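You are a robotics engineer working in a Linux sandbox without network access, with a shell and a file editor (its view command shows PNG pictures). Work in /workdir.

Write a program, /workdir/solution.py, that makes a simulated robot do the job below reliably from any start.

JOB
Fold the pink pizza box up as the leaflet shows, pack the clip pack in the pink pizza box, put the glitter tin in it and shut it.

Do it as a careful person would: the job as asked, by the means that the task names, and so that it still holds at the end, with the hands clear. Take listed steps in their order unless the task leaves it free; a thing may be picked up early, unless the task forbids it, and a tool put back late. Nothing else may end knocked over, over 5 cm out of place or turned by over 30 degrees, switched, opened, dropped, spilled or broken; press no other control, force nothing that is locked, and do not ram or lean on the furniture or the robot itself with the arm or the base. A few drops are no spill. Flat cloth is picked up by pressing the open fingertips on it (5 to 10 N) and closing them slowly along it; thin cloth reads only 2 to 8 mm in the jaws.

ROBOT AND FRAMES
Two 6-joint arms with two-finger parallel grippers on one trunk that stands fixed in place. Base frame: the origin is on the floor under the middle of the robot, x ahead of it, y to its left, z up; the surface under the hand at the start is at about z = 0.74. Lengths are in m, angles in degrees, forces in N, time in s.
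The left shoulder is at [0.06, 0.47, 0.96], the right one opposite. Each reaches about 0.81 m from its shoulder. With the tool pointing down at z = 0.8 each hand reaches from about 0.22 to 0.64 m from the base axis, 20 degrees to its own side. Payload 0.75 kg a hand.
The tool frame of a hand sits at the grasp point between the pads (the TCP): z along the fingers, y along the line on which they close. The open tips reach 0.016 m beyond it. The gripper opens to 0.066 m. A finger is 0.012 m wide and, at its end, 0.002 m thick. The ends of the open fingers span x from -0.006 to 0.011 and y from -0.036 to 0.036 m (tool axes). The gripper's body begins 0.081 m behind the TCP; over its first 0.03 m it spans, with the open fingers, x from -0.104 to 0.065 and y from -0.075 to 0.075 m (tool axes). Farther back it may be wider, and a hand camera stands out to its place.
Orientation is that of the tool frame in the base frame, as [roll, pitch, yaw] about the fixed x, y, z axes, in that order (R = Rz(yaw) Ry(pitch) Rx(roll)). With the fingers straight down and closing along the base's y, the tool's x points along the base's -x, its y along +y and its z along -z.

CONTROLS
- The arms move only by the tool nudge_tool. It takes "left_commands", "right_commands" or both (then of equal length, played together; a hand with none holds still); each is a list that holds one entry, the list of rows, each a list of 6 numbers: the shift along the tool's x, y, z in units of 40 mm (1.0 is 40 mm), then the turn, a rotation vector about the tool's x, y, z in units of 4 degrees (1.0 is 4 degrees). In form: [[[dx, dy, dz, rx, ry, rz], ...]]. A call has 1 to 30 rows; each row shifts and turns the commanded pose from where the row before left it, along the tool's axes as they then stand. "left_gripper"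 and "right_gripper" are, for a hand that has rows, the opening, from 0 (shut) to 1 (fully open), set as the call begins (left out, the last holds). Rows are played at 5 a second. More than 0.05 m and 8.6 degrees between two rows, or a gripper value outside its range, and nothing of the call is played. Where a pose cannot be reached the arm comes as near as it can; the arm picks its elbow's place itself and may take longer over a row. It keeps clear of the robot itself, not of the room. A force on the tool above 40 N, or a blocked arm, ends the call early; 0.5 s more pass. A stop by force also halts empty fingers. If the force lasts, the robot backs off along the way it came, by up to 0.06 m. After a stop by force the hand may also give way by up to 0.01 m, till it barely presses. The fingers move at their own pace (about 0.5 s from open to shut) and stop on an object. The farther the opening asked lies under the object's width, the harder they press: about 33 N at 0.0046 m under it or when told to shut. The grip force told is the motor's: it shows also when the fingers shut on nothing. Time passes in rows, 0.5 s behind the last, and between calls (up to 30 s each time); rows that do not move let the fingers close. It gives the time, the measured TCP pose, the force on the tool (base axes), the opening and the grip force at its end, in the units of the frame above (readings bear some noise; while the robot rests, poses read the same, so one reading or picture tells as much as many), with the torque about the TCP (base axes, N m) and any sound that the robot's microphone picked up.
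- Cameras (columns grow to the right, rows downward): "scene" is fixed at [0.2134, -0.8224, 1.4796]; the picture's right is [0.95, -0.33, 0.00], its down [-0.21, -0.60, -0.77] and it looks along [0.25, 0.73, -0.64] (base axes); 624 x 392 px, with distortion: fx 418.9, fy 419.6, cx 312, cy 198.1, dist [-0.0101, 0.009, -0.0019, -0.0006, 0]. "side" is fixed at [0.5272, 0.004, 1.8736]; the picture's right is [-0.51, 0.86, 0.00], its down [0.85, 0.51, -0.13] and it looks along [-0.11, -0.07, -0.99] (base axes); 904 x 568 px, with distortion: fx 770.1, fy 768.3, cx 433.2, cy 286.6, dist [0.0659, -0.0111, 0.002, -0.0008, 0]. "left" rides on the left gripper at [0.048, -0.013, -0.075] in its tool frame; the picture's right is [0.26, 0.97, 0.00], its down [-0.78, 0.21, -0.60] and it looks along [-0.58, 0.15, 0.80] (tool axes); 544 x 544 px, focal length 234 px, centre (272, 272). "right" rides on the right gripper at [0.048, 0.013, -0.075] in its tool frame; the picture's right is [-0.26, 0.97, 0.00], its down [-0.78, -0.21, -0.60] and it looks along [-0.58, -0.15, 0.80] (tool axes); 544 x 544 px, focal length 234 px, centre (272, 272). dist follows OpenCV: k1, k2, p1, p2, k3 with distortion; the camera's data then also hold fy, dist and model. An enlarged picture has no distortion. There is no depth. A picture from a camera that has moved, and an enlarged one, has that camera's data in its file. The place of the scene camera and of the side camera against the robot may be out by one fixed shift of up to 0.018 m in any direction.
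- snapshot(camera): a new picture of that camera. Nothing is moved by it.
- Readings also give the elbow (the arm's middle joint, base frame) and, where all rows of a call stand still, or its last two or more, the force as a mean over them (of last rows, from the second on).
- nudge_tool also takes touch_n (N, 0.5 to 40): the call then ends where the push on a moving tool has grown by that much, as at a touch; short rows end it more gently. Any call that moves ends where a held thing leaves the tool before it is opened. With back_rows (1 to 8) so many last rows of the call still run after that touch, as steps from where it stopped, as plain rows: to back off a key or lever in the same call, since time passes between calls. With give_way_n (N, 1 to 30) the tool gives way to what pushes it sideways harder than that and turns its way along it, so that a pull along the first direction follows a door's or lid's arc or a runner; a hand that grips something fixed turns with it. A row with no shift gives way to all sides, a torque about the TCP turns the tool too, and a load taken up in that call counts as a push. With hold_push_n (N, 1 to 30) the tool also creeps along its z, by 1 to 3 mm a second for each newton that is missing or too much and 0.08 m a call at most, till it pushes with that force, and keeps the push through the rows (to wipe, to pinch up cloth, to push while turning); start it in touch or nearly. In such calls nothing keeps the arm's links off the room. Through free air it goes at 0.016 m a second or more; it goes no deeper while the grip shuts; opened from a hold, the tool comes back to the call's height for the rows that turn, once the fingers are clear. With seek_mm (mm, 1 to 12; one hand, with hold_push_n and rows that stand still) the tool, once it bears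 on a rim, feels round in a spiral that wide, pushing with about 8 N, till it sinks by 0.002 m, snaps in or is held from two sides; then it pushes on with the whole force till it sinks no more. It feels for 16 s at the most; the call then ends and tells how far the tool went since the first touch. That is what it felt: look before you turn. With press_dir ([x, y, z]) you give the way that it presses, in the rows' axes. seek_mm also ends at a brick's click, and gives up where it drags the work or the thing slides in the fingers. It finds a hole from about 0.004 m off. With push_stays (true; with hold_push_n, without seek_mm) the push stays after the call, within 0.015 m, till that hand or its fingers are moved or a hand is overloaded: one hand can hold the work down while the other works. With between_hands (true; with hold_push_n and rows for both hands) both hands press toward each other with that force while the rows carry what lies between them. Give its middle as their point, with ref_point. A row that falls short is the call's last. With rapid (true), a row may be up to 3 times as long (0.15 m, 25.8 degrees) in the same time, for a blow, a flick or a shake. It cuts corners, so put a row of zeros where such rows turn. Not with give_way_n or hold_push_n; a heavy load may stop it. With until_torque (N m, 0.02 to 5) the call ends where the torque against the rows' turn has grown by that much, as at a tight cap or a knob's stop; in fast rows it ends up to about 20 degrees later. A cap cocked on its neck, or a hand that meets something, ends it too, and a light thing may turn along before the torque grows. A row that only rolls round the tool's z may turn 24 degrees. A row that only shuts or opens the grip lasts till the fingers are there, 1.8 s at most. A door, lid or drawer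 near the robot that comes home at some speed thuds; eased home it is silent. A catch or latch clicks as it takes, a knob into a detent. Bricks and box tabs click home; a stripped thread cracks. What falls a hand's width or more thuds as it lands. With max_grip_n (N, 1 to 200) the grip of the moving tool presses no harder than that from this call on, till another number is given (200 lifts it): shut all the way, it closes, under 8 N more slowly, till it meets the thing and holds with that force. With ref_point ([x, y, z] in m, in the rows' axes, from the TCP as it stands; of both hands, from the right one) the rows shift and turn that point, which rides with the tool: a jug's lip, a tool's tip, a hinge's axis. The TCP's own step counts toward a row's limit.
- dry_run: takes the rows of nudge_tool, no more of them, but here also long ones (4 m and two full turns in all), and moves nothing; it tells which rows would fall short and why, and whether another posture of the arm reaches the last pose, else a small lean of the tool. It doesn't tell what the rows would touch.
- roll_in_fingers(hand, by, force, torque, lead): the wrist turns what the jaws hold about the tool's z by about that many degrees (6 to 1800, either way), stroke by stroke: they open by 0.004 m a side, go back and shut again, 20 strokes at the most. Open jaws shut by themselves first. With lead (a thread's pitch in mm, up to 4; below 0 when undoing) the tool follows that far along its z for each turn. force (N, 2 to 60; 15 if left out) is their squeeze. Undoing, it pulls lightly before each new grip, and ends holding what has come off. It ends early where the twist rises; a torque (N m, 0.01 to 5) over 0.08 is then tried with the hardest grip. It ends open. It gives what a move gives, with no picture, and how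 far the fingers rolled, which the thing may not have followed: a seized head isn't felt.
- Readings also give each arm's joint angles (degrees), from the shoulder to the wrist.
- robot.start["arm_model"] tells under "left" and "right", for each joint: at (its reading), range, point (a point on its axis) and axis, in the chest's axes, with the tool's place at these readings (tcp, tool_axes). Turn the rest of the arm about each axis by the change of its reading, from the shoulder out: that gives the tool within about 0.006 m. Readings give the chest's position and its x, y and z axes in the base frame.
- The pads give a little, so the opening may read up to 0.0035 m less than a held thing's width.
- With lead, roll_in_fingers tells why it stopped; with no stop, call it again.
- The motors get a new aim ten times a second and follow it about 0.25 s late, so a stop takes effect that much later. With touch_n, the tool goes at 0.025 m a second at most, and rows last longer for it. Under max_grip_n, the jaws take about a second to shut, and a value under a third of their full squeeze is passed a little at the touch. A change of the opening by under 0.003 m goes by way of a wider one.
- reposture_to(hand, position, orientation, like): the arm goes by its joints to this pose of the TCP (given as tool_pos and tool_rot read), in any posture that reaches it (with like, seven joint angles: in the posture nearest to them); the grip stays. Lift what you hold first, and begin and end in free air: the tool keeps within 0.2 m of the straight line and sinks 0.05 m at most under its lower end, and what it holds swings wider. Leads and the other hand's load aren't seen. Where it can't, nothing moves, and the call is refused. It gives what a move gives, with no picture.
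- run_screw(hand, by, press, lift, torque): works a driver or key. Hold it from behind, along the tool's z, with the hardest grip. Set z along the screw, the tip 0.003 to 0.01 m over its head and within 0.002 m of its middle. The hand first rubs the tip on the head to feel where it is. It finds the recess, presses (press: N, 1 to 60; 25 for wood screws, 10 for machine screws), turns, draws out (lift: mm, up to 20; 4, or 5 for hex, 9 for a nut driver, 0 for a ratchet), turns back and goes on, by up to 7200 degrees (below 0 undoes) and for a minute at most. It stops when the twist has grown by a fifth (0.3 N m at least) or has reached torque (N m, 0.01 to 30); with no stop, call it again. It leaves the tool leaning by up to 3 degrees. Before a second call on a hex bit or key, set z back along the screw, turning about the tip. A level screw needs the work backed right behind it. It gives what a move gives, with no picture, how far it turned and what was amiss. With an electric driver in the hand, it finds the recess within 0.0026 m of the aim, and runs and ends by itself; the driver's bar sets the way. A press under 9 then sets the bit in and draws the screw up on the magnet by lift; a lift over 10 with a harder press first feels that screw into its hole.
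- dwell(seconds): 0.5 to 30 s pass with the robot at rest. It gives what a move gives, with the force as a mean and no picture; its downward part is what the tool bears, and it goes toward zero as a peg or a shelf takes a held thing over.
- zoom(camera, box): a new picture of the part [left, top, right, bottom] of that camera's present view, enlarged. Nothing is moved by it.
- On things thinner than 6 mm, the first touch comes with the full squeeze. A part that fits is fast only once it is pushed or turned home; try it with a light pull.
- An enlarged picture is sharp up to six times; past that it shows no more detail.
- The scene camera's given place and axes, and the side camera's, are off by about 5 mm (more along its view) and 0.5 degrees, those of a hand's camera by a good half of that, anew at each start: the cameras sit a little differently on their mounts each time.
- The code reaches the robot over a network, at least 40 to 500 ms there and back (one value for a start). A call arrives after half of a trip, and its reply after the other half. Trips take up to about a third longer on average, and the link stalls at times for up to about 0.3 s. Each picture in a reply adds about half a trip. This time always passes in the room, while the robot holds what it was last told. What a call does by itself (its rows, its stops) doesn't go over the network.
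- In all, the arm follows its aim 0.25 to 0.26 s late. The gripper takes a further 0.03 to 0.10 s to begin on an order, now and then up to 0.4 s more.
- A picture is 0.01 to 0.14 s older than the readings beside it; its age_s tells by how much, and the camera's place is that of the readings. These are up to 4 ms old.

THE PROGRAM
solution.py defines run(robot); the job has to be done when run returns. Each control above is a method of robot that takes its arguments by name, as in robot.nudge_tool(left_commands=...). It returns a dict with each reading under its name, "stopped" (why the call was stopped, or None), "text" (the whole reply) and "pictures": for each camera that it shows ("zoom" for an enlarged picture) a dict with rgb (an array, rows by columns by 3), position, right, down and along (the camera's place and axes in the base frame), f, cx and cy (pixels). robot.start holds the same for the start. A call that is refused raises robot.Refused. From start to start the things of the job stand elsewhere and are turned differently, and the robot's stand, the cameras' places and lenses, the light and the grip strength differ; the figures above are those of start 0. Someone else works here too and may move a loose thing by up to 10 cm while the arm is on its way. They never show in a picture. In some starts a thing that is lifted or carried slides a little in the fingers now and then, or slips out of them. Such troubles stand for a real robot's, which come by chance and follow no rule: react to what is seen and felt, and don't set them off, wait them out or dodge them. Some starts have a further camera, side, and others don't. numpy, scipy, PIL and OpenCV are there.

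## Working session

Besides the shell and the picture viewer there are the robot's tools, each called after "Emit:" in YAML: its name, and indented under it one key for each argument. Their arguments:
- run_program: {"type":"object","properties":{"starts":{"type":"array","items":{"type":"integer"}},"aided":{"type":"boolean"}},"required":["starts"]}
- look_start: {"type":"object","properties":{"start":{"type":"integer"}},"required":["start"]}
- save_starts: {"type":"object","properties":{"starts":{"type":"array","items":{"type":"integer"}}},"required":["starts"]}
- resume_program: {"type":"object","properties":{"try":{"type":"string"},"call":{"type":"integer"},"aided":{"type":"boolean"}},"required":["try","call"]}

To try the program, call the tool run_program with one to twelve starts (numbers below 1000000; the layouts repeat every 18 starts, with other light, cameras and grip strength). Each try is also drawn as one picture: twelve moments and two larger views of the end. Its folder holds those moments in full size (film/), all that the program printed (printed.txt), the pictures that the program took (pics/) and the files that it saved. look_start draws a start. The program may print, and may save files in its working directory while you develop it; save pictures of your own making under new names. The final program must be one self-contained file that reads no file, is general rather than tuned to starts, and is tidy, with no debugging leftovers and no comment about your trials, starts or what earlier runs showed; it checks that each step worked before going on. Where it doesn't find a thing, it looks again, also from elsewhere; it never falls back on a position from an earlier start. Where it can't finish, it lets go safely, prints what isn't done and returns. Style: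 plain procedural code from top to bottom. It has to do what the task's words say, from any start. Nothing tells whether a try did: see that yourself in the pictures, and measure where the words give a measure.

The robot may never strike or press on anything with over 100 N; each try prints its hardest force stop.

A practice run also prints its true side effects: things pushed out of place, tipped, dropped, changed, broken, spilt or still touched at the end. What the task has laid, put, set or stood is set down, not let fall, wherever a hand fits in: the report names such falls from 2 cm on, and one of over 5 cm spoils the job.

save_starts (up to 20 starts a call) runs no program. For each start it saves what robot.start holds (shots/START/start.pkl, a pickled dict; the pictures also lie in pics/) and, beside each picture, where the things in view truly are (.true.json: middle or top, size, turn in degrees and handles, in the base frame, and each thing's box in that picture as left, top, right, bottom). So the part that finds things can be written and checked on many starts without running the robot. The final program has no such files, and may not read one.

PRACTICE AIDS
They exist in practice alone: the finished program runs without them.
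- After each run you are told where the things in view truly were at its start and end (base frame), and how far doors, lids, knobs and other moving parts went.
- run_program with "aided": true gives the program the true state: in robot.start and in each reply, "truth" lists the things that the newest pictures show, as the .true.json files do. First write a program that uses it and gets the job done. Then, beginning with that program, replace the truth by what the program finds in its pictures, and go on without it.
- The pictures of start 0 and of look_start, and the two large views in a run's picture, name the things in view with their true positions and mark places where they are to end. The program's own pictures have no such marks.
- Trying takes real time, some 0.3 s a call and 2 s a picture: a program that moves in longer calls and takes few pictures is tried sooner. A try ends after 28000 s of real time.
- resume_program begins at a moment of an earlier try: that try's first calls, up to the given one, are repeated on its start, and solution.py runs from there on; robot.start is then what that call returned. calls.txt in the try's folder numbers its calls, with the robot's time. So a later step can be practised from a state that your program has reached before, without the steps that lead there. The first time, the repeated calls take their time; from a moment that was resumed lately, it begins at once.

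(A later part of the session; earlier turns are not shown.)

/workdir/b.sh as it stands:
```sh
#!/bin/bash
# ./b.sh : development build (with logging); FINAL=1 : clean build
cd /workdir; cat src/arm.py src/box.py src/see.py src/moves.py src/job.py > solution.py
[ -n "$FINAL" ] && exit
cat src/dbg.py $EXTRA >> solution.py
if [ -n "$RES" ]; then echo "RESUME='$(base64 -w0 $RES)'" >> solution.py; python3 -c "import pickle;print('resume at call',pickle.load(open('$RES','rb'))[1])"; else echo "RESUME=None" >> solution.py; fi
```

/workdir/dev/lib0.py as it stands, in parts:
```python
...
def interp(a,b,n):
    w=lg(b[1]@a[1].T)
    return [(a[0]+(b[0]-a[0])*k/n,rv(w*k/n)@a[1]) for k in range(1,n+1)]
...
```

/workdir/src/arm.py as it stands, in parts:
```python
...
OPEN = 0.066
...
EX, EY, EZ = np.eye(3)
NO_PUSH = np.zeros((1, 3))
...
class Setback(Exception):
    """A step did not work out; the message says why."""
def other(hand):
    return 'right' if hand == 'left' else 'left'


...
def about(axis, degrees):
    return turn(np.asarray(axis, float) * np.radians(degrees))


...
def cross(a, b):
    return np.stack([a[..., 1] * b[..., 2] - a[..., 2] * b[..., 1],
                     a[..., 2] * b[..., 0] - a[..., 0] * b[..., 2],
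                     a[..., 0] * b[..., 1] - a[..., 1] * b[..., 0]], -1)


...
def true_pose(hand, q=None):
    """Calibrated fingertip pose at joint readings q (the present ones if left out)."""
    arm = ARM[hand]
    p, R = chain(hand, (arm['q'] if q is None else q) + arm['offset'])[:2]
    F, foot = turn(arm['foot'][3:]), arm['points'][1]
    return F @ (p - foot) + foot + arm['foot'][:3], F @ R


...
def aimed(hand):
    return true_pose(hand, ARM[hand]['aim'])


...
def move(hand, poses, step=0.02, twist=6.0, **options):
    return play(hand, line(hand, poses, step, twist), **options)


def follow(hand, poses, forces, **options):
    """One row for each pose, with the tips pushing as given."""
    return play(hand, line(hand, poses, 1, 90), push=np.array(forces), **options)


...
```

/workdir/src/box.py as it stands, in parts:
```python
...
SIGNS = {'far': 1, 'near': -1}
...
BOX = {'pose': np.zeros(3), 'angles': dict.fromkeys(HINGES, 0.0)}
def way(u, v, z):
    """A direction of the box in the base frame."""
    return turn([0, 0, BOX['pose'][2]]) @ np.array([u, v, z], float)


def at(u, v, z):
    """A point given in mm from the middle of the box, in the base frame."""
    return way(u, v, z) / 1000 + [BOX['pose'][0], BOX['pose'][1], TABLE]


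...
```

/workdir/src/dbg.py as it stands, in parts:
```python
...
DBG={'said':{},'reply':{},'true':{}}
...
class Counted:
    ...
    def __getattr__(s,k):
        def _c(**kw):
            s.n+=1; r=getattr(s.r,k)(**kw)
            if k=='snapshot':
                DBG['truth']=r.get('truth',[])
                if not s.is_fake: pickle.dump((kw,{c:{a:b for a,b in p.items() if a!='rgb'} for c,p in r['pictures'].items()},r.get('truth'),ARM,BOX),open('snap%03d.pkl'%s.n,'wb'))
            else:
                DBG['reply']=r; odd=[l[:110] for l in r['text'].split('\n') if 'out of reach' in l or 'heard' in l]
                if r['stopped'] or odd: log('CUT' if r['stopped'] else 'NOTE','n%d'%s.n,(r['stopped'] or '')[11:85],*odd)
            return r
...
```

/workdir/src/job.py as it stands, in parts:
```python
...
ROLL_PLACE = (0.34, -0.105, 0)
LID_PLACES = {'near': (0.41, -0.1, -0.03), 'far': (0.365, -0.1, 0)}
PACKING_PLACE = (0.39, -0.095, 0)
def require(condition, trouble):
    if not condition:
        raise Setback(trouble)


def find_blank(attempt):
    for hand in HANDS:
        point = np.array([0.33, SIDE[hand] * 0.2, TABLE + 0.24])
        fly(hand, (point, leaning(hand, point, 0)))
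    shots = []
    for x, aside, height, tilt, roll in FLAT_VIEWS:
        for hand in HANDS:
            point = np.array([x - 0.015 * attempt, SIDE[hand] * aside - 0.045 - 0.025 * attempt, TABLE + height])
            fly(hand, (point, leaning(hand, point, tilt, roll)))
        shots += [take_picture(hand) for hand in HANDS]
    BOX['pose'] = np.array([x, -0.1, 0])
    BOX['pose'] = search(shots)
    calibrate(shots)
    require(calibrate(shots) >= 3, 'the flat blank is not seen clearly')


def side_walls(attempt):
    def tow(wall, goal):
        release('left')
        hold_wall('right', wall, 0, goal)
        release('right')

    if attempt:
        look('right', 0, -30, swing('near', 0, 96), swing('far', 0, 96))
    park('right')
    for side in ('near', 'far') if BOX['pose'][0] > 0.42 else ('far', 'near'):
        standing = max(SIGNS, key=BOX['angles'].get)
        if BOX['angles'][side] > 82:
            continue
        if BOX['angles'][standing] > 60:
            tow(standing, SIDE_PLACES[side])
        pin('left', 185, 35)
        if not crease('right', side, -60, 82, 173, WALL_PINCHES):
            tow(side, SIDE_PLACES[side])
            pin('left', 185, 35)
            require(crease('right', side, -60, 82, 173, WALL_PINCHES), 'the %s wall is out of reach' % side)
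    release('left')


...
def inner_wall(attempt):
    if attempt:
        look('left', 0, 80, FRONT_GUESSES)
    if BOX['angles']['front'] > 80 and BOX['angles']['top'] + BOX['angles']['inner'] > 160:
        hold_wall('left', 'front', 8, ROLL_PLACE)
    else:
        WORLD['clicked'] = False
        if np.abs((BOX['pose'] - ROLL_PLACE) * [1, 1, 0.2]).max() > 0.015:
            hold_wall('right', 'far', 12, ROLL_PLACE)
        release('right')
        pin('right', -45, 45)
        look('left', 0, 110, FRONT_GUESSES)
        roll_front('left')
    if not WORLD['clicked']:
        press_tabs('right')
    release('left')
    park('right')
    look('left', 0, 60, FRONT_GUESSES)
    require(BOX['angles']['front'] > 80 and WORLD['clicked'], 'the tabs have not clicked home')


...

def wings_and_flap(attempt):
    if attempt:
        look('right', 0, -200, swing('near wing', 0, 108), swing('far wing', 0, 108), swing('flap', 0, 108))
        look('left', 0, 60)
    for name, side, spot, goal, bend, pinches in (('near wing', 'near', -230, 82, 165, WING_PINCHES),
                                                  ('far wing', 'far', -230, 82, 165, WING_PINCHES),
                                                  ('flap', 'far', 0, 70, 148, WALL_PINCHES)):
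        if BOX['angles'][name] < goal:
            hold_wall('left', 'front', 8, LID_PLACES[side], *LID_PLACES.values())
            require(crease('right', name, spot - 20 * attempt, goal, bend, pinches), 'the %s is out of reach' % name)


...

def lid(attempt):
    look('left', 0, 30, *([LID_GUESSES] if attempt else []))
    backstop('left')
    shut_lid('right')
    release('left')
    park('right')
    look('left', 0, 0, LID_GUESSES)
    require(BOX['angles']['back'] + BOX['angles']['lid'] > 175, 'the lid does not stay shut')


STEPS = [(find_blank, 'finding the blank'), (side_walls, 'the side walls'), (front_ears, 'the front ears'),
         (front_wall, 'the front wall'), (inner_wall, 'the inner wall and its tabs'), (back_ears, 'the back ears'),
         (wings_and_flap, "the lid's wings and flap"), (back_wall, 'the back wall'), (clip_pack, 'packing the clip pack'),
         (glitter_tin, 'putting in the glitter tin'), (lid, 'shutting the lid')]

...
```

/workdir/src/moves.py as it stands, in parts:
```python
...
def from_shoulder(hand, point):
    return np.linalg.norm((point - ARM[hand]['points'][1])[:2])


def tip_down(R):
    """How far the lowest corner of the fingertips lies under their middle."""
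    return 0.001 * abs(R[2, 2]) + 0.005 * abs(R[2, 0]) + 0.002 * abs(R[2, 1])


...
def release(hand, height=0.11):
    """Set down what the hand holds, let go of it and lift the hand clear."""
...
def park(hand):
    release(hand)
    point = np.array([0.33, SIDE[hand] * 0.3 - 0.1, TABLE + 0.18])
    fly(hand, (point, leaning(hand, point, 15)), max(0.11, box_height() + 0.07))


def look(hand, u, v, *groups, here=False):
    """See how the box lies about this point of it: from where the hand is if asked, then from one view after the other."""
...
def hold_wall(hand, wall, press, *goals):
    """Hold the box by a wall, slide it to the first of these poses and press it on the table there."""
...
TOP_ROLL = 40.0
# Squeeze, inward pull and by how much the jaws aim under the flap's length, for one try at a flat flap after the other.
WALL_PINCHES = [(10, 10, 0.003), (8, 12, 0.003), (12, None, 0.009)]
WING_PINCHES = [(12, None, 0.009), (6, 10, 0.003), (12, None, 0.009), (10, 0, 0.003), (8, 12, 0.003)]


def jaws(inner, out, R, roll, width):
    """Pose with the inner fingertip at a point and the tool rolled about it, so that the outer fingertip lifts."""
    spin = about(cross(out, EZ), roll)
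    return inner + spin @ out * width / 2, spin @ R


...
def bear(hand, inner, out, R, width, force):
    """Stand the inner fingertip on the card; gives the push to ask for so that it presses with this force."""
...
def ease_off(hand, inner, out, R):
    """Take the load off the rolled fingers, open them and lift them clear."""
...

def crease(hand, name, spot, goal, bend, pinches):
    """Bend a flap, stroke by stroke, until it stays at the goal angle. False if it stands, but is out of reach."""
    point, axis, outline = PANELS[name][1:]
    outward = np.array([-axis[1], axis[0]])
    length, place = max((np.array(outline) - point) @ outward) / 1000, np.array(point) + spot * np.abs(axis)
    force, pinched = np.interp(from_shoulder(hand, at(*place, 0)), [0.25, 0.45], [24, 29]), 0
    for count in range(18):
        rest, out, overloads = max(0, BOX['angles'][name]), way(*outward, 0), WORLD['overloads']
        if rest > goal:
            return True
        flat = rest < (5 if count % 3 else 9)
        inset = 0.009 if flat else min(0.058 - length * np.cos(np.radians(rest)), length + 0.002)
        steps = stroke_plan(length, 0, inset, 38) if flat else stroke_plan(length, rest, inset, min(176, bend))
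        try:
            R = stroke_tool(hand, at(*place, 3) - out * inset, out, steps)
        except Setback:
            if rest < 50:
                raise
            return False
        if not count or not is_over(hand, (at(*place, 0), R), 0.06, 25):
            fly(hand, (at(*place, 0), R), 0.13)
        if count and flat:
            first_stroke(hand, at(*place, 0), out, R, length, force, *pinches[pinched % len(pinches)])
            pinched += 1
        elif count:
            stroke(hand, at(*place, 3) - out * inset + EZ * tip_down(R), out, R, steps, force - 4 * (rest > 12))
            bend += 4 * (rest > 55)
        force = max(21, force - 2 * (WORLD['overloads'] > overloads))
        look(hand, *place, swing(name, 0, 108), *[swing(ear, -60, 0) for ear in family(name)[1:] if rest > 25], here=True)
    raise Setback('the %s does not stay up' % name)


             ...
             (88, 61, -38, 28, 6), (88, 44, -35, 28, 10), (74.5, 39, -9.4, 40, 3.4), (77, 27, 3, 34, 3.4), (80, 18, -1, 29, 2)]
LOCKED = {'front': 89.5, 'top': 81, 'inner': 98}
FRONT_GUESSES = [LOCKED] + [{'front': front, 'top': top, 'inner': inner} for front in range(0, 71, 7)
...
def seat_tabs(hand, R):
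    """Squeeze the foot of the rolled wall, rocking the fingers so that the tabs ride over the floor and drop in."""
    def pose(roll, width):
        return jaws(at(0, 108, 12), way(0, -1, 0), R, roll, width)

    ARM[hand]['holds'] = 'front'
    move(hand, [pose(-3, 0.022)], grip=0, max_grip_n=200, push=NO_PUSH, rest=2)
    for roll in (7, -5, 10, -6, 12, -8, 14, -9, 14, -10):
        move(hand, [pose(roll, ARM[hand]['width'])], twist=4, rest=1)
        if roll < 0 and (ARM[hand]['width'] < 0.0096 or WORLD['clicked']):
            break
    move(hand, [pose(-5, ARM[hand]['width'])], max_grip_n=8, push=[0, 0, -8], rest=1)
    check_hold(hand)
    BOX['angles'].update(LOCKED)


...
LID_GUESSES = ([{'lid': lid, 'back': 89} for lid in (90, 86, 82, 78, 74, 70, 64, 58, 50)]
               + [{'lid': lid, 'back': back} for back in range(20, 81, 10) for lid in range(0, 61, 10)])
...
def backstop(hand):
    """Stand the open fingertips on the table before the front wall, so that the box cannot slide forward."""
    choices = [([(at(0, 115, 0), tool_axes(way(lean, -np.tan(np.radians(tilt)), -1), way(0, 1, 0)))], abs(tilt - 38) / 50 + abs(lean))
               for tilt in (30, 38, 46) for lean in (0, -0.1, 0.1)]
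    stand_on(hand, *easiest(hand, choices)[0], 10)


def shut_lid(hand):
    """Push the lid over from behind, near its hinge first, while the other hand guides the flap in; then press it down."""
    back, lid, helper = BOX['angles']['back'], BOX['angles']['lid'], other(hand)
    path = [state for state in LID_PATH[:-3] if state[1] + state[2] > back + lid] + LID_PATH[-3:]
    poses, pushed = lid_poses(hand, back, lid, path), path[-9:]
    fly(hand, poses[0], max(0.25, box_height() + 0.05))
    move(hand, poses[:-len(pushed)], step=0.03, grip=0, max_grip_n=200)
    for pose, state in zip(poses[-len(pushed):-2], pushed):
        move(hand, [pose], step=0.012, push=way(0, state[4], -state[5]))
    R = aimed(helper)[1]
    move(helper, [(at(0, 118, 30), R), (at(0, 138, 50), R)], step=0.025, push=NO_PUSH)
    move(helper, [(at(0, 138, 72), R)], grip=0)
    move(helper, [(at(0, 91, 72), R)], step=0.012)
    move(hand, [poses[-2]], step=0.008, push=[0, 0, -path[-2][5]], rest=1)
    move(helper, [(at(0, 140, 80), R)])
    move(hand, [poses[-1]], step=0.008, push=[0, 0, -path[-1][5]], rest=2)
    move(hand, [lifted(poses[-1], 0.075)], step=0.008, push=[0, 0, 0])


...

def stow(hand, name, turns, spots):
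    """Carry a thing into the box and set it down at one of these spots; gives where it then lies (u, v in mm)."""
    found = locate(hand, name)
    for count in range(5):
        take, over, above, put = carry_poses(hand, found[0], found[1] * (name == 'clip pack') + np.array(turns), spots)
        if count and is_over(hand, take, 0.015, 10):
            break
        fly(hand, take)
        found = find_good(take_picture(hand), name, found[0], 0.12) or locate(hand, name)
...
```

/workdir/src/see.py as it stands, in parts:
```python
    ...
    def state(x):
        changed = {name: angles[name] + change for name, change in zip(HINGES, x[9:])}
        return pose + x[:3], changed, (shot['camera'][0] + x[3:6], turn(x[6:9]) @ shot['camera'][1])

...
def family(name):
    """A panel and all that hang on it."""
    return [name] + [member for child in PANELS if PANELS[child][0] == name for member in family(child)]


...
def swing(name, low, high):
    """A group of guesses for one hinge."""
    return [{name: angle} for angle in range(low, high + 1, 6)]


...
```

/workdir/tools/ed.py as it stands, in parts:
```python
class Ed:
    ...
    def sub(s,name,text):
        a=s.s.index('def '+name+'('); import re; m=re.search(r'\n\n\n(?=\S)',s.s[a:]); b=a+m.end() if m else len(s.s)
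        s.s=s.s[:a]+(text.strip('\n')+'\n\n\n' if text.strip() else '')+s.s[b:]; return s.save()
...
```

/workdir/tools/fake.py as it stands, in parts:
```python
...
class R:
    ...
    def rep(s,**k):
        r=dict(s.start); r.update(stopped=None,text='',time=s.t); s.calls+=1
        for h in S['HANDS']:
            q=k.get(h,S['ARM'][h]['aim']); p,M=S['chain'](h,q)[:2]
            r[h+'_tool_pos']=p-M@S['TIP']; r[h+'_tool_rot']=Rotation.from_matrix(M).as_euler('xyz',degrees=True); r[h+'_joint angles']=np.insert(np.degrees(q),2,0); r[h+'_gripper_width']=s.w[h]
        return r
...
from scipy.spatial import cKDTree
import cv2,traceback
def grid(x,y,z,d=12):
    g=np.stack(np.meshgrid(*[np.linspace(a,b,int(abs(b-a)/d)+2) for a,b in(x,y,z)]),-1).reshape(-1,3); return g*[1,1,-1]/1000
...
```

```bash
cd /workdir && for s in 0 1 15; do echo == $s; grep -n "shut_lid\|backstop\|stand_on\|CUT\|!!" runs/036_start$s/log.txt | tail -n 60 | awk -F: '$1>0' | grep -A40 -m1 "shut_lid" | cut -c1-170 | head -24; done
```

```text
== 0
427:shut_lid n489 t994 r 2,-118,79 e2,-3,4 F-2,-2,2 w0.0 back=81 lid=2 B389,-90,1
428:shut_lid n490 t995 r 1,-101,78 e1,-1,3 F-1,-4,2 w0.0 back=90 fbe=90 lid=10 nbe=90 B388,-90,1
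429:shut_lid n491 t997 r 2,-95,74 e2,-4,1 F-1,-5,4 w0.0 lid=22 B389,-90,1
430:shut_lid n492 t998 r 3,-90,72 e3,-5,-1 F-1,-4,2 w0.0 lid=34 B389,-89,2
431:shut_lid n493 t1000 r 8,-79,75 e8,-14,-4 F-1,-9,0 w0.0 fbe=96 lid=41 nbe=96 B392,-83,3 z4 tilt2
432:shut_lid n494 t1001 r 1,-39,84 e1,-4,-3 F-2,-4,3 w0.0 fbe=100 fw=87 lid=60 nbe=100 nw=87 B391,-84,3
433:shut_lid n495 t1003 r -1,-1,90 e-1,-2,-4 F-2,-3,2 w0.0 lid=68 B391,-87,3
434:shut_lid n496 t1005 r -1,35,94 e-1,-1,-3 F-3,-3,0 w0.0 lid=72 B391,-88,2
435:shut_lid n497 t1007 l 1,138,47 e1,-0,-3 F3,-2,-2 w65.7  B391,-88,2
436:shut_lid n498 t1008 l 0,139,70 e0,1,-2 F0,0,-2 w0.2  B391,-88,2
437:shut_lid n499 t1010 l 2,94,69 e2,3,-3 F-3,3,-0 w0.2 flap=113 B391,-88,2
438:shut_lid n500 t1012 r 4,40,76 e4,-2,4 F-3,-4,10 w0.0 flap=117 lid=81 B395,-89,2
439:shut_lid n501 t1014 l -1,140,78 e-1,0,-2 F3,-2,-2 w0.2 flap=94 lid=83 B395,-90,2
440:shut_lid n502 t1016 r 3,46,50 e3,-8,-6 F-3,-7,15 w0.0 far=89 flap=89 lid=91 near=89 nw=88 B396,-84,2
441:shut_lid n503 t1017 r -2,54,72 e-2,0,-3 F0,-0,-2 w0.0  B396,-84,2
449:!! The box is folded, packed and shut.
== 1
711:shut_lid n802 t1263 r 1,-118,78 e1,-3,3 F-2,-1,0 w0.1 back=83 fbe=89 lid=3 B389,-92,2
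712:shut_lid n803 t1264 r 1,-102,77 e1,-3,2 F-1,-4,1 w0.1 back=90 lid=12 nbe=90 B389,-92,2
713:shut_lid n804 t1265 r 3,-95,73 e3,-3,0 F-1,-4,4 w0.1 fbe=90 lid=25 B389,-91,2
714:shut_lid n805 t1266 r 2,-89,70 e2,-5,-3 F0,-5,-0 w0.1 lid=38 B389,-91,2
715:shut_lid n806 t1267 r 1,-67,76 e1,-2,-3 F2,-2,-1 w0.1 fbe=92 lid=52 nbe=92 B389,-89,2
716:shut_lid n807 t1269 r 0,-37,85 e0,-2,-3 F-3,-3,1 w0.1 lid=62 B389,-89,2
717:shut_lid n808 t1270 r -1,-0,92 e-1,-1,-1 F-2,-2,2 w0.1 lid=68 B389,-89,2
718:shut_lid n809 t1272 r -1,37,95 e-1,0,-2 F-2,-2,1 w0.1 lid=72 B390,-90,2
719:shut_lid n810 t1273 l -0,139,48 e-0,1,-2 F2,-3,-3 w65.9  B390,-90,2
720:shut_lid n811 t1275 l 0,138,71 e0,0,-1 F2,-1,-2 w0.0  B390,-90,2
721:shut_lid n812 t1276 l 1,96,65 e1,5,-7 F-3,4,-0 w0.0 flap=107 B390,-90,2
722:shut_lid n813 t1278 r 2,39,70 e2,-3,-2 F-1,-2,1 w0.1 back=87 flap=90 lid=87 B391,-98,2
723:shut_lid n814 t1279 l -0,140,77 e-0,0,-3 F3,-2,-2 w0.0  B391,-98,2
724:shut_lid n815 t1281 r -1,46,48 e-1,-7,-8 F-4,-6,12 w0.1 back=91 flap=89 lid=91 B392,-96,2
725:shut_lid n816 t1282 r -0,53,73 e-0,-0,-2 F1,1,-2 w0.1 back=88 B392,-96,2
733:!! The box is folded, packed and shut.
== 15
410:shut_lid n471 t903 r 2,-119,76 e2,-3,1 F-1,-1,-2 w0.4 back=80 fbe=89 lid=2 nbe=89 B383,-91,1
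411:shut_lid n472 t905 r 1,-101,75 e1,-2,0 F-0,-4,-2 w0.4 back=90 fbe=90 lid=8 B383,-91,1
412:shut_lid n473 t906 r 2,-96,73 e2,-5,0 F-2,-5,4 w0.4 lid=16 B383,-89,2
413:shut_lid n474 t907 r 3,-91,70 e3,-6,-2 F-0,-6,2 w0.4 lid=29 nbe=91 B384,-89,2
414:shut_lid n475 t908 r 8,-79,75 e8,-14,-4 F-1,-9,0 w0.4 fbe=93 lid=41 nbe=93 B387,-85,3 z5 tilt2
415:shut_lid n476 t910 r 22,-67,83 e22,-32,-4 F-2,-18,7 w0.4 fbe=109 fw=81 nbe=108 B399,-76,4 z9 tilt5
416:CUT n477 row 3 (right hand): the arm was blocked (hand on something outside); the c
417:shut_lid n478 t913 l 12,124,4 e12,9,0 F1,5,5 w65.9 fbe=95 fw=79 nbe=95 B427,-79,5 z8 tilt4
418:shut_lid n478 t913 r 51,-63,90 e7,-9,-0 F1,-5,1 w0.4  B427,-79,5 z8 tilt4
419:CUT n479 row 8 (right hand): the arm was blocked (hand on something outside); the c
420:shut_lid n480 t917 l 8,124,4 e8,9,0 F-2,7,8 w65.9 fw=78 B439,-78,7 z4 tilt2
421:shut_lid n480 t917 r 66,-56,93 e6,-7,0 F4,-3,2 w0.4  B439,-78,7 z4 tilt2
422:shut_lid n481 t919 l -3,137,48 e-3,-1,-2 F2,-3,-2 w65.9 fbe=93 lid=39 nbe=93 B434,-71,7
423:shut_lid n482 t920 l -4,138,68 e-4,-0,-4 F-0,0,-1 w0.0  B434,-70,7
424:shut_lid n483 t922 l -6,89,69 e-6,-2,-3 F-2,2,0 w0.0 fbe=92 nbe=91 B434,-70,7
425:shut_lid n484 t926 r 39,15,93 e39,-27,21 F-2,-18,23 w0.4 flap=107 lid=37 B416,-4,3
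426:shut_lid n485 t927 l -1,139,75 e-1,-1,-5 F2,-2,-2 w0.0 flap=71 lid=41 B406,13,1
427:CUT n486 row 5 (right hand): the force on the tool passed its limit at 41 N (the re
428:shut_lid n486 t929 r 29,41,87 e0,0,0 F-8,-18,35 w0.4 flap=74 lid=38 B411,25,0
429:shut_lid n487 t931 r 13,45,81 e13,-9,6 F-1,-4,6 w0.5 fbe=90 flap=75 nbe=90 B403,35,-2
445:!! Setback at shutting the lid: the box is not seen clearly.
446:!!   run > lid > look
453:stand_on n517 t1062 l -2,115,4 e-2,0,-0 F-7,4,8 w65.0  B398,69,-5
454:stand_on n518 t1063 l -0,115,3 e-0,-0,-0 F-3,3,14 w65.2  B398,69,-5
```

```bash
cd /workdir && grep -h TRIAL runs/037*/log.txt | awk '$NF>20 || $(NF-1)>20' | head -30; ls runs | tail -30; cat tools/ed.py; cat tools/ps.py
```

```text
TRIAL near wing 0 0 slid0.9 ez0.0 F28 w50.8>49.9 ang 18 
TRIAL near wing 1 0 slid0.1 ez0.2 F27 w48.5>47.1 ang 19 
TRIAL near wing 2 0 slid-0.2 ez0.2 F15 w52.8>49.5 ang 20 
TRIAL near wing 1z 0 slid1.0 ez0.3 F22 w46.8>46.1 ang 22 
TRIAL near wing 0 1.3 slid1.0 ez0.8 F21 w50.2>49.0 ang 23 
TRIAL near wing 1 1.3 slid1.0 ez1.0 F19 w51.0>50.0 ang 25 
TRIAL near wing 2 1.3 slid-0.6 ez0.8 F19 w53.5>52.4 ang 27 
TRIAL near wing 1z 1.3 slid0.2 ez0.8 F25 w51.9>50.6 ang 28 
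TRIAL near wing 0 -1.3 slid1.7 ez0.3 F0 w50.9>44.1 ang 26 
TRIAL near wing 1 -1.3 slid1.8 ez0.1 F28 w50.3>45.5 ang 25 
TRIAL near wing 2 -1.3 slid1.8 ez0.1 F18 w48.0>45.4 ang 26 
TRIAL near wing 1z -1.3 slid0.8 ez0.3 F0 w59.1>48.8 ang 19 
TRIAL near wing 1z 0 slid-1.6 ez0.2 F18 w48.9>44.3 ang 56 
TRIAL far wing 0 0 slid-0.3 ez0.4 F23 w51.1>50.1 ang 18 
TRIAL far wing 1 0 slid-1.1 ez0.3 F25 w49.4>48.5 ang 21 
TRIAL far wing 2 0 slid-1.5 ez0.4 F32 w54.4>49.7 ang 22 
TRIAL far wing 1z 0 slid-0.9 ez0.2 F29 w48.5>47.6 ang 24 
TRIAL far wing 0 1.3 slid-0.7 ez1.0 F2 w56.4>51.6 ang 23 
TRIAL far wing 1 1.3 slid-0.8 ez1.1 F31 w53.0>51.8 ang 26 
TRIAL far wing 2 1.3 slid-0.0 ez1.0 F19 w52.7>51.8 ang 27 
TRIAL far wing 1z 1.3 slid-1.4 ez1.0 F39 w53.9>53.6 ang 13 cut
TRIAL far wing 0 -1.3 slid0.8 ez0.6 F14 w51.6>44.6 ang 22 
TRIAL far wing 1 -1.3 slid-0.4 ez0.5 F17 w47.4>43.4 ang 25 
TRIAL far wing 2 -1.3 slid-0.2 ez0.7 F21 w51.7>46.6 ang 21 
TRIAL far wing 1z -1.3 slid-1.7 ez0.6 F17 w50.1>42.6 ang 23 
TRIAL far wing 2z 0 slid-0.6 ez-0.0 F20 w53.1>43.3 ang 56 
TRIAL near wing 0 0 slid2.9 ez-2.4 F17 w49.5>38.8 ang 0 
TRIAL near wing 1 0 slid2.1 ez-2.2 F20 w48.8>48.1 ang 17 
TRIAL near wing 2 0 slid2.1 ez-2.3 F19 w51.2>48.1 ang 17 
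TRIAL near wing 1z 0 slid2.6 ez-2.3 F25 w46.7>46.3 ang 18 
032_start5
032_start6
033_start0
033_start1
033_start15
033_start17
033_start2
033_start5
033_start6
034_start0
034_start1
034_start15
034_start17
034_start2
034_start5
034_start6
036_start0
036_start1
036_start116
036_start13
036_start15
036_start7
037_start0
037_start1
037_start17
037_start2
037_start5
037_start6
037_start7
037_start8
class Ed:
    def __init__(s,f): s.f='/workdir/'+f; s.s=open(s.f).read()
    def rep(s,a,b):
        assert a in s.s,a
        s.s=s.s.replace(a,b); return s.save()
    def sub(s,name,text):
        a=s.s.index('def '+name+'('); import re; m=re.search(r'\n\n\n(?=\S)',s.s[a:]); b=a+m.end() if m else len(s.s)
        s.s=s.s[:a]+(text.strip('\n')+'\n\n\n' if text.strip() else '')+s.s[b:]; return s.save()
    def save(s): open(s.f,'w').write(s.s); return s
import sys,re,glob
for d in sorted(glob.glob('runs/'+sys.argv[1])):
    L=open(d+'/log.txt').read().split('\n'); cur=[]; out={}
    for l in L:
        if l.startswith('bear') and ' r ' in l: last=l
        if l.startswith('first_stroke') and ' r ' in l: cur.append(l)
        if 'SEEN' in l and cur:
            m=re.search(r'(near|far|nw|fw|flap)=(-?\d+)\((-?\d+)\)',l.split(' ',5)[-1])
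            g=lambda s:re.search(r' r (\S+) e(\S+) F(\S+) w(\S+)',s).groups()
            a=g(cur[-2]) if len(cur)>1 else g(cur[-1]); b=g(cur[-1])
            if m: out.setdefault(m.group(1),[]).append('%s e%s F%s w%s>%s =%s'%('A' if len(cur)==3 else 'C',a[1],a[2],a[3],b[3],m.group(3)))
            cur=[]
    for k,v in out.items(): print(d[-3:],k,len(v),' | '.join(v[:3]+(['...']+v[-2:] if len(v)>5 else v[3:])))
```

```bash
cd /workdir && for s in 0 1 13 15; do echo == $s; grep -E "SEEN.* (nw|fw|flap)=" runs/036_start$s/log.txt | grep -oE " (nw|fw|flap)=-?[0-9]+\(-?[0-9]+\)(~[0-9]+)?" | tr -d '\n' | cut -c1-1500; echo; done; grep -h "CP" runs/036_start0/log.txt
```

```text
== 0
 nw=5(0)~5 nw=-1(0) nw=16(16)~3 nw=35(34) nw=82(82) fw=-1(0)~4 fw=5(2)~5 fw=2(2) fw=11(14)~4 fw=27(27) fw=42(41) fw=84(83) flap=-0(1)~3 flap=20(19)~3 flap=34(32) flap=84(82) flap=83(89) fw=83(88) nw=82(88)

== 1
 nw=5(0)~5 nw=-1(0) nw=0(0)~5 nw=-0(0) nw=3(0)~4 nw=-1(0) nw=3(0)~4 nw=-0(0) nw=3(1)~4 nw=-0(1) nw=3(0)~4 nw=-0(0) nw=2(0)~4 nw=-1(0) nw=3(0)~4 nw=-0(0) nw=-0(0)~5 nw=-1(0) nw=3(0)~4 nw=-0(0) nw=-0(0)~5 nw=-0(0) nw=3(0)~4 nw=-1(0) nw=3(0)~4 nw=-0(0) nw=3(0)~4 nw=-0(0) nw=4(1)~5 nw=1(1) nw=1(0)~4 nw=-0(0) nw=1(0)~5 nw=-0(0) nw=3(0)~5 nw=-0(0) flap=1(1) fw=0(0) nw=16(0)~7 flap=1(1) fw=-0(0) nw=11(0)~4 flap=0(1)~8 fw=1(0) nw=-1(0)~4 nw=6(0)~5 nw=-0(0) nw=-0(0)~3 nw=-0(0)~4 nw=-0(0)~3 nw=2(0)~3 nw=3(4)~3 nw=16(17) nw=35(35) nw=82(81) nw=95(95) fw=-1(1)~3 fw=8(9)~4 fw=30(30) fw=78(79) fw=98(98) flap=-1(1)~3 flap=20(18)~3 flap=36(34) flap=81(80) flap=80(89)

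== 13
 nw=5(0)~5 nw=-1(0) nw=4(3)~4 nw=2(3) nw=19(19) nw=40(40) nw=81(81) nw=94(95) fw=19(0)~4 fw=0(0) fw=14(3)~4 fw=3(3) fw=16(13)~4 fw=29(28) fw=43(42) fw=84(84) flap=0(1)~3 flap=20(18)~3 flap=40(37) flap=81(79) flap=79(89)

== 15
 nw=5(0)~5 nw=-0(0) nw=16(15)~3 nw=34(34) nw=79(79) nw=94(94) fw=20(0)~4 fw=0(0) fw=8(7)~4 fw=7(7) fw=21(22)~3 fw=34(32) fw=83(82) flap=-1(1)~3 flap=16(18)~3 flap=39(36) flap=81(79) flap=79(62) flap=78(62) flap=79(62) flap=79(62) flap=79(62) flap=79(62) flap=79(62) flap=79(62) flap=79(62) flap=79(62) flap=79(62) flap=79(62) flap=79(62) flap=79(62) flap=79(62) flap=79(62) flap=79(73) fw=80(76) flap=79(73) fw=80(76) flap=79(73) fw=80(76) flap=79(73) fw=81(76) flap=79(73) fw=80(76)

CP find_blank 26 t44
CP side_walls 163 t339
CP front_ears 210 t436
CP front_wall 225 t469
CP inner_wall 263 t544
CP back_ears 292 t608
CP wings_and_flap 425 t854
CP back_wall 446 t900
CP clip_pack 463 t938
CP glitter_tin 479 t971
CP lid 511 t1030
```

```bash
cd /workdir && cat > /tmp/e1.py <<'EOF'
from ed import Ed
m=Ed('src/moves.py')
m.rep('''# Squeeze, inward pull and by how much the jaws aim under the flap's length, for one try at a flat flap after the other.
WALL_PINCHES = [(10, 10, 0.003), (8, 12, 0.003), (12, None, 0.009)]
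WING_PINCHES = [(12, None, 0.009), (6, 10, 0.003), (12, None, 0.009), (10, 0, 0.003), (8, 12, 0.003)]
''','''# Extra roll, which lifts the outer fingertip, for one try at a flat flap after the other.
PINCH_ROLLS = [0, 1.3, 0, -1, 2.3]
''')
m.sub('first_stroke','''
def first_stroke(hand, hinge, out, R, length, force):
    """Pinch a flap that lies flat on the table by its edge, and lift it."""
    inner, width = hinge - out * 0.012 + EZ * (0.003 + tip_down(R)), 0.012 + length
    press = bear(hand, inner, out, R, min(OPEN, width + 0.009), force)
    slid = (true_pose(hand)[0] - aimed(hand)[0]) @ out
    inner, width = inner + out * 0.002, width - 0.002
    follow(hand, [jaws(inner, out, R, roll, width) for roll in (-2, -2, -4.2, -4.2, -2.4, -2.4)],
           [-EZ * press - out * pull for pull in (0, 0, 0, 4, 8, 10)], grip=width - slid - 0.005, max_grip_n=8)
    follow(hand, [jaws(inner, out, R, roll, width - 0.002) for roll in np.linspace(0, 33, 7)[1:]],
           [-EZ * press - out * 10], grip=length - 0.003, max_grip_n=10)
    ease_off(hand, inner, out, R)
''')
m.rep('def crease(hand, name, spot, goal, bend, pinches):','def crease(hand, name, spot, goal, bend):')
m.rep('''    force, pinched = np.interp(from_shoulder(hand, at(*place, 0)), [0.25, 0.45], [24, 29]), 0
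''','''    force = 25 if 'wing' in name else np.interp(from_shoulder(hand, at(*place, 0)), [0.25, 0.45], [24, 29])
    rolls = cycle(PINCH_ROLLS[name == 'far wing':])
''')
m.rep('''            first_stroke(hand, at(*place, 0), out, R, length, force, *pinches[pinched % len(pinches)])
            pinched += 1
''','''            first_stroke(hand, at(*place, 0), out, about(cross(out, EZ), next(rolls)) @ R, length, force)
''')
m.rep('''        look(hand, *place, swing(name, 0, 108), *[swing(ear, -60, 0) for ear in family(name)[1:] if rest > 25], here=True)
''','''        loose = [swing(name, 0, 108)] + [swing(ear, -60, 0) for ear in family(name)[1:] if rest > 25]
        look(hand, *place, *(loose if count or not flat else []), here=True)
''')
m.rep('''        move(hand, [pose], step=0.012, push=way(0, state[4], -state[5]))
    R =''','''        arrived = move(hand, [pose], step=0.012, push=way(0, state[4], -state[5]))
        if not arrived or np.linalg.norm(true_pose(hand)[0] - pose[0]) > 0.022:
            move(hand, [poses[-len(pushed)], poses[0]], push=NO_PUSH)
            raise Setback('the lid sticks on its way')
    R =''')
m.rep("LOCKED = {'front': 89.5, 'top': 81, 'inner': 98}","LOCKED = {'front': 89.5, 'top': 81, 'inner': 98}")
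m.rep("    BOX['angles'].update(LOCKED)","    BOX['angles'].update(LOCKED, **{side + ' front ear': 90 for side in SIGNS})")
m.rep("def stow(hand, name, turns, spots):","def stow(hand, name, turns, spots):")
a=Ed('src/arm.py')
a.rep('import cv2\n','from itertools import cycle\n\nimport cv2\n')
j=Ed('src/job.py')
j.rep("82, 173, WALL_PINCHES):","82, 173):").rep("82, 173, WALL_PINCHES),","82, 173),")
j.sub('wings_and_flap','''
def wings_and_flap(attempt):
    if attempt:
        look('right', 0, -200, *[swing(name, 0, 108) for name in family('lid')[1:] if BOX['angles'][name] > 9])
        look('left', 0, 60)
    for name, side, spot, goal, bend in (('near wing', 'near', -230, 87, 162), ('far wing', 'far', -230, 87, 162),
                                         ('flap', 'far', 0, 70, 145)):
        if BOX['angles'][name] < goal:
            hold_wall('left', 'front', 8, LID_PLACES[side], *LID_PLACES.values())
            require(crease('right', name, spot - 20 * attempt, goal, bend), 'the %s is out of reach' % name)
''')
j.sub('lid','''
def lid(attempt):
    look('left', 0, 30, *([LID_GUESSES] if attempt else []))
    if BOX['angles']['back'] + BOX['angles']['lid'] < 110 and astray(PACKING_PLACE, 0.025):
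        hold_wall('left', 'front', 0, PACKING_PLACE)
        release('left')
        look('left', 0, 30)
    backstop('left')
    shut_lid('right')
    release('left')
    park('right')
    look('left', 0, 0, LID_GUESSES)
    require(BOX['angles']['back'] + BOX['angles']['lid'] > 175, 'the lid does not stay shut')
''')
j.rep('''def find_blank(attempt):''','''def astray(place, distance):
    return np.abs((BOX['pose'] - place) * [1, 1, 0.2]).max() > distance


def find_blank(attempt):''')
j.rep("if np.abs((BOX['pose'] - ROLL_PLACE) * [1, 1, 0.2]).max() > 0.015:","if astray(ROLL_PLACE, 0.015):")
d=Ed('src/dbg.py')
d.rep("            s.n+=1; r=getattr(s.r,k)(**kw)\n","            if DBG['reply'].get('time',0)>1450: raise SystemExit('dev time limit')\n            s.n+=1; r=getattr(s.r,k)(**kw)\n")
EOF
PYTHONPATH=tools python3 /tmp/e1.py && ./b.sh && WARN=1 timeout 400 python3 tools/fake.py 107 | tail -15
```

```text
Setback at the lid's wings and flap: the near wing does not stay up.
Setback at the lid's wings and flap: the near wing does not stay up.
Setback at the lid's wings and flap: the near wing does not stay up.
Setback at the lid's wings and flap: the near wing does not stay up.
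Not done: the lid's wings and flap; the back wall; packing the clip pack; putting in the glitter tin; shutting the lid.
fake ok t=1434 calls=1120
bear:891>first_stroke>crease>side_walls right leaflet -2; bear:893>first_stroke>crease>side_walls right leaflet -9; first_stroke:905>crease>side_walls right leaflet -5; bear:891>stroke>crease>side_walls right leaflet -2; bear:893>stroke>crease>side_walls right leaflet -9; stroke:922>crease>side_walls right table 24; ease_off:935>stroke>crease>side_walls right table 25; roll_front:1069>inner_wall left card 11; roll_front:1069>inner_wall hands 29; fly:741>press_tabs>inner_wall hands 18; press_tabs:1112>inner_wall hands 12; press_tabs:1113>inner_wall hands 14; press_tabs:1114>inner_wall hands 12; press_tabs:1117>inner_wall hands 25; stroke:922>crease>wings_and_flap right table 22; ease_off:935>stroke>crease>wings_and_flap right table 25 TIGHT right press_tabs 28 room 7 ease 1.00
!!   run > wings_and_flap > crease
!!   run > wings_and_flap > crease
!!   run > wings_and_flap > crease
!!   run > wings_and_flap > crease
```

```bash
cd /workdir && cat tools/fake.py | cut -c1-260
```

```text
# kinematic stand-in: catches reach errors and typos before a real run
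import glob,sys,pickle,json,runpy,os,numpy as np
from scipy.spatial.transform import Rotation
n=int(sys.argv[1]) if len(sys.argv)>1 else 17
O=os.environ.get('OUT','/tmp/fake'); os.makedirs(O,exist_ok=True); os.chdir(O)
S={}; exec(compile(open('/workdir/solution.py').read(),'solution.py','exec'),S)
class R:
    fake=True
    class Refused(Exception): pass
    def __init__(s):
        s.start=pickle.load(open(f'/workdir/shots/{n}/start.pkl','rb'))
        s.start['truth']=list({t['name']:t for g in glob.glob(f'/workdir/shots/{n}/pics/*.true.json') for t in json.load(open(g))['things']}.values()); s.w={'left':.066,'right':.066}; s.t=0; s.calls=0
    def rep(s,**k):
        r=dict(s.start); r.update(stopped=None,text='',time=s.t); s.calls+=1
        for h in S['HANDS']:
            q=k.get(h,S['ARM'][h]['aim']); p,M=S['chain'](h,q)[:2]
            r[h+'_tool_pos']=p-M@S['TIP']; r[h+'_tool_rot']=Rotation.from_matrix(M).as_euler('xyz',degrees=True); r[h+'_joint angles']=np.insert(np.degrees(q),2,0); r[h+'_gripper_width']=s.w[h]
        return r
    def reposture_to(s,hand,position,orientation,like): s.t+=1.5; return s.rep(**{hand:np.radians(np.delete(like,2))})
    def nudge_tool(s,**k):
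        for h in S['HANDS']:
            if h+'_commands' in k:
                a=np.array(k[h+'_commands'][0]); m=len(a); f=3 if k.get('rapid') else 1
                assert (np.linalg.norm(a[:,:3],axis=1)*.04).max()<.05*f and (np.linalg.norm(a[:,3:],axis=1)*4).max()<8.6*f,('row too long',h,np.abs(a).max(0))
            if h+'_gripper' in k: s.w[h]=max(k[h+'_gripper']*.066,{None:0,'floor':0,'near':.002,'far':.002,'front':.0085}.get(S['ARM'][h]['holds'],.05))
        s.t+=m*.2+.7; return s.rep()
    def dwell(s,seconds): s.t+=seconds; return s.rep()
    def snapshot(s,camera): return {'pictures':{camera:s.start['pictures'][camera]}}
    def zoom(s,camera,box): return {'pictures':{'zoom':s.start['pictures'][camera]}}
from scipy.spatial import cKDTree
import cv2,traceback
def grid(x,y,z,d=12):
    g=np.stack(np.meshgrid(*[np.linspace(a,b,int(abs(b-a)/d)+2) for a,b in(x,y,z)]),-1).reshape(-1,3); return g*[1,1,-1]/1000
BODY=np.vstack([grid((-30,25),(-76,76),(88,117)),grid((25,62),(-28,28),(88,112)),grid((-125,-45),(-27,27),(110,155)),grid((-45,32),(-32,32),(117,216))])
def fing(w):
    return np.array([(x,s*y,-b) for b in range(25,90,8) for x in(max(-31,-5-.384*b),0,min(24,5+.22*b)) for y in(w*500+.1*b,w*500+min(26,2+.41*b)) for s in(1,-1)])/1000
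PP={}
for k,v in S['PANELS'].items():
    P=np.array(v[3],np.float32); g=np.stack(np.meshgrid(*[np.linspace(a,b,int((b-a)/7)+2) for a,b in zip(P.min(0),P.max(0))]),-1).reshape(-1,2)
    g=np.array([q for q in g if cv2.pointPolygonTest(P,tuple(map(float,q)),True)>-.1]); PP[k]=np.c_[g,np.full(len(g),1.5)]
WARN={}
def check(qs,ws):
    F=S['frames'](S['BOX']['pose'],S['BOX']['angles']); T=cKDTree(np.vstack([PP[k]@F[k][0].T+F[k][1] for k in PP]))
    where='>'.join('%s:%d'%(f.name,f.lineno) if i==0 else f.name for i,f in enumerate([f for f in traceback.extract_stack() if f.filename=='solution.py' and f.name not in('run','_s','_p','move','follow')][::-1]))
    def warn(k,d,lim):
        if d<lim: WARN[(where,k)]=min(d,WARN.get((where,k),9))
    for i in range(max(map(len,qs.values()))):
        C={}
        for h in S['HANDS']:
            p,M=S['true_pose'](h,qs[h][min(i,len(qs[h])-1)] if h in qs else S['ARM'][h]['aim']); B=BODY@M.T+p; C[h]=np.vstack([B,fing(ws[h])@M.T+p])
            if h in qs:
                warn(h+' table',B[:,2].min()-.74,.028); warn(h+' card',T.query(B)[0].min(),.012)
                warn(h+' robot',np.maximum(C[h][:,0]-.156,C[h][:,2]-.90).min(),.01)
                warn(h+' leaflet',((.53+(C[h][:,2]-.74)*.7-C[h][:,0])*.82).min(),.0)
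        warn('hands',cKDTree(C['left']).query(C['right'])[0].min(),.03)
_play,_jump=S['play'],S['jump']; BOX=S['BOX']; A=BOX['angles']
def play(hand,path,grip=None,*a,**k): check({hand:path},{**r.w,**({} if grip is None else {hand:grip})}); return _play(hand,path,grip,*a,**k)
def jump(h,q): check({h:np.linspace(S['ARM'][h]['aim'],q,15)},r.w); return _jump(h,q)
S['play'],S['jump']=play,jump
r=R(); T={t['name']:t for t in r.start['truth']}; b=T['pink pizza box']; G={k:(np.r_[T[k]['centre'][:2],.74],T[k]['yaw']+90) for k in S['GOODS']}
S.update(take_picture=lambda h:{'hand':h},update_box=lambda *a:True,calibrate=lambda s:6,search=lambda s:np.r_[b['centre'][:2],np.radians(b['yaw']%360-180)],find_good=lambda s,k,*a:G[k])
def after(name,f):
    g=S[name]
    def _w(*a,**k): x=g(*a,**k); f(sys._getframe(1).f_locals,*a); return x
    S[name]=_w
after('first_stroke',lambda L,*a:A.update({L['name']:17}))
after('stroke',lambda L,*a:A.update({L['name']:30 if A[L['name']]<25 else 71 if A[L['name']]<60 else 85}))
after('fold_ear',lambda L,h,side,end,b:A.update({side+' '+end+' ear':86}))
after('raise_front',lambda L,*a:A.update(front=36,top=1,inner=1))
after('press_tabs',lambda L,*a:S['WORLD'].update(clicked=True))
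after('raise_back',lambda L,*a:A.update(back=24,lid=-2))
after('shut_lid',lambda L,*a:A.update(back=89,lid=90))
after('release',lambda L,*a:'put' in L and G.update({L['name']:(L['put'][0]*[1,1,0]+[0,0,.74],90+np.degrees(BOX['pose'][2]))}))
S['run'](r); print('fake ok t=%.0f calls=%d'%(r.t,r.calls)); print('; '.join('%s %s %.0f'%(k[0],k[1],v*1000) for k,v in WARN.items()) if os.environ.get('WARN') else '',''.join(l for l in open('log.txt') if l.startswith(('TIGHT','!!  '))))
```

```bash
cd /workdir && sed -i "s/if A\[L\['name'\]\]<60 else 85/if A[L['name']]<60 else 89/" tools/fake.py && timeout 400 python3 tools/fake.py 107 | tail -5
```

```text
The box is folded, packed and shut.
fake ok t=590 calls=420
 TIGHT right press_tabs 28 room 7 ease 1.00
```

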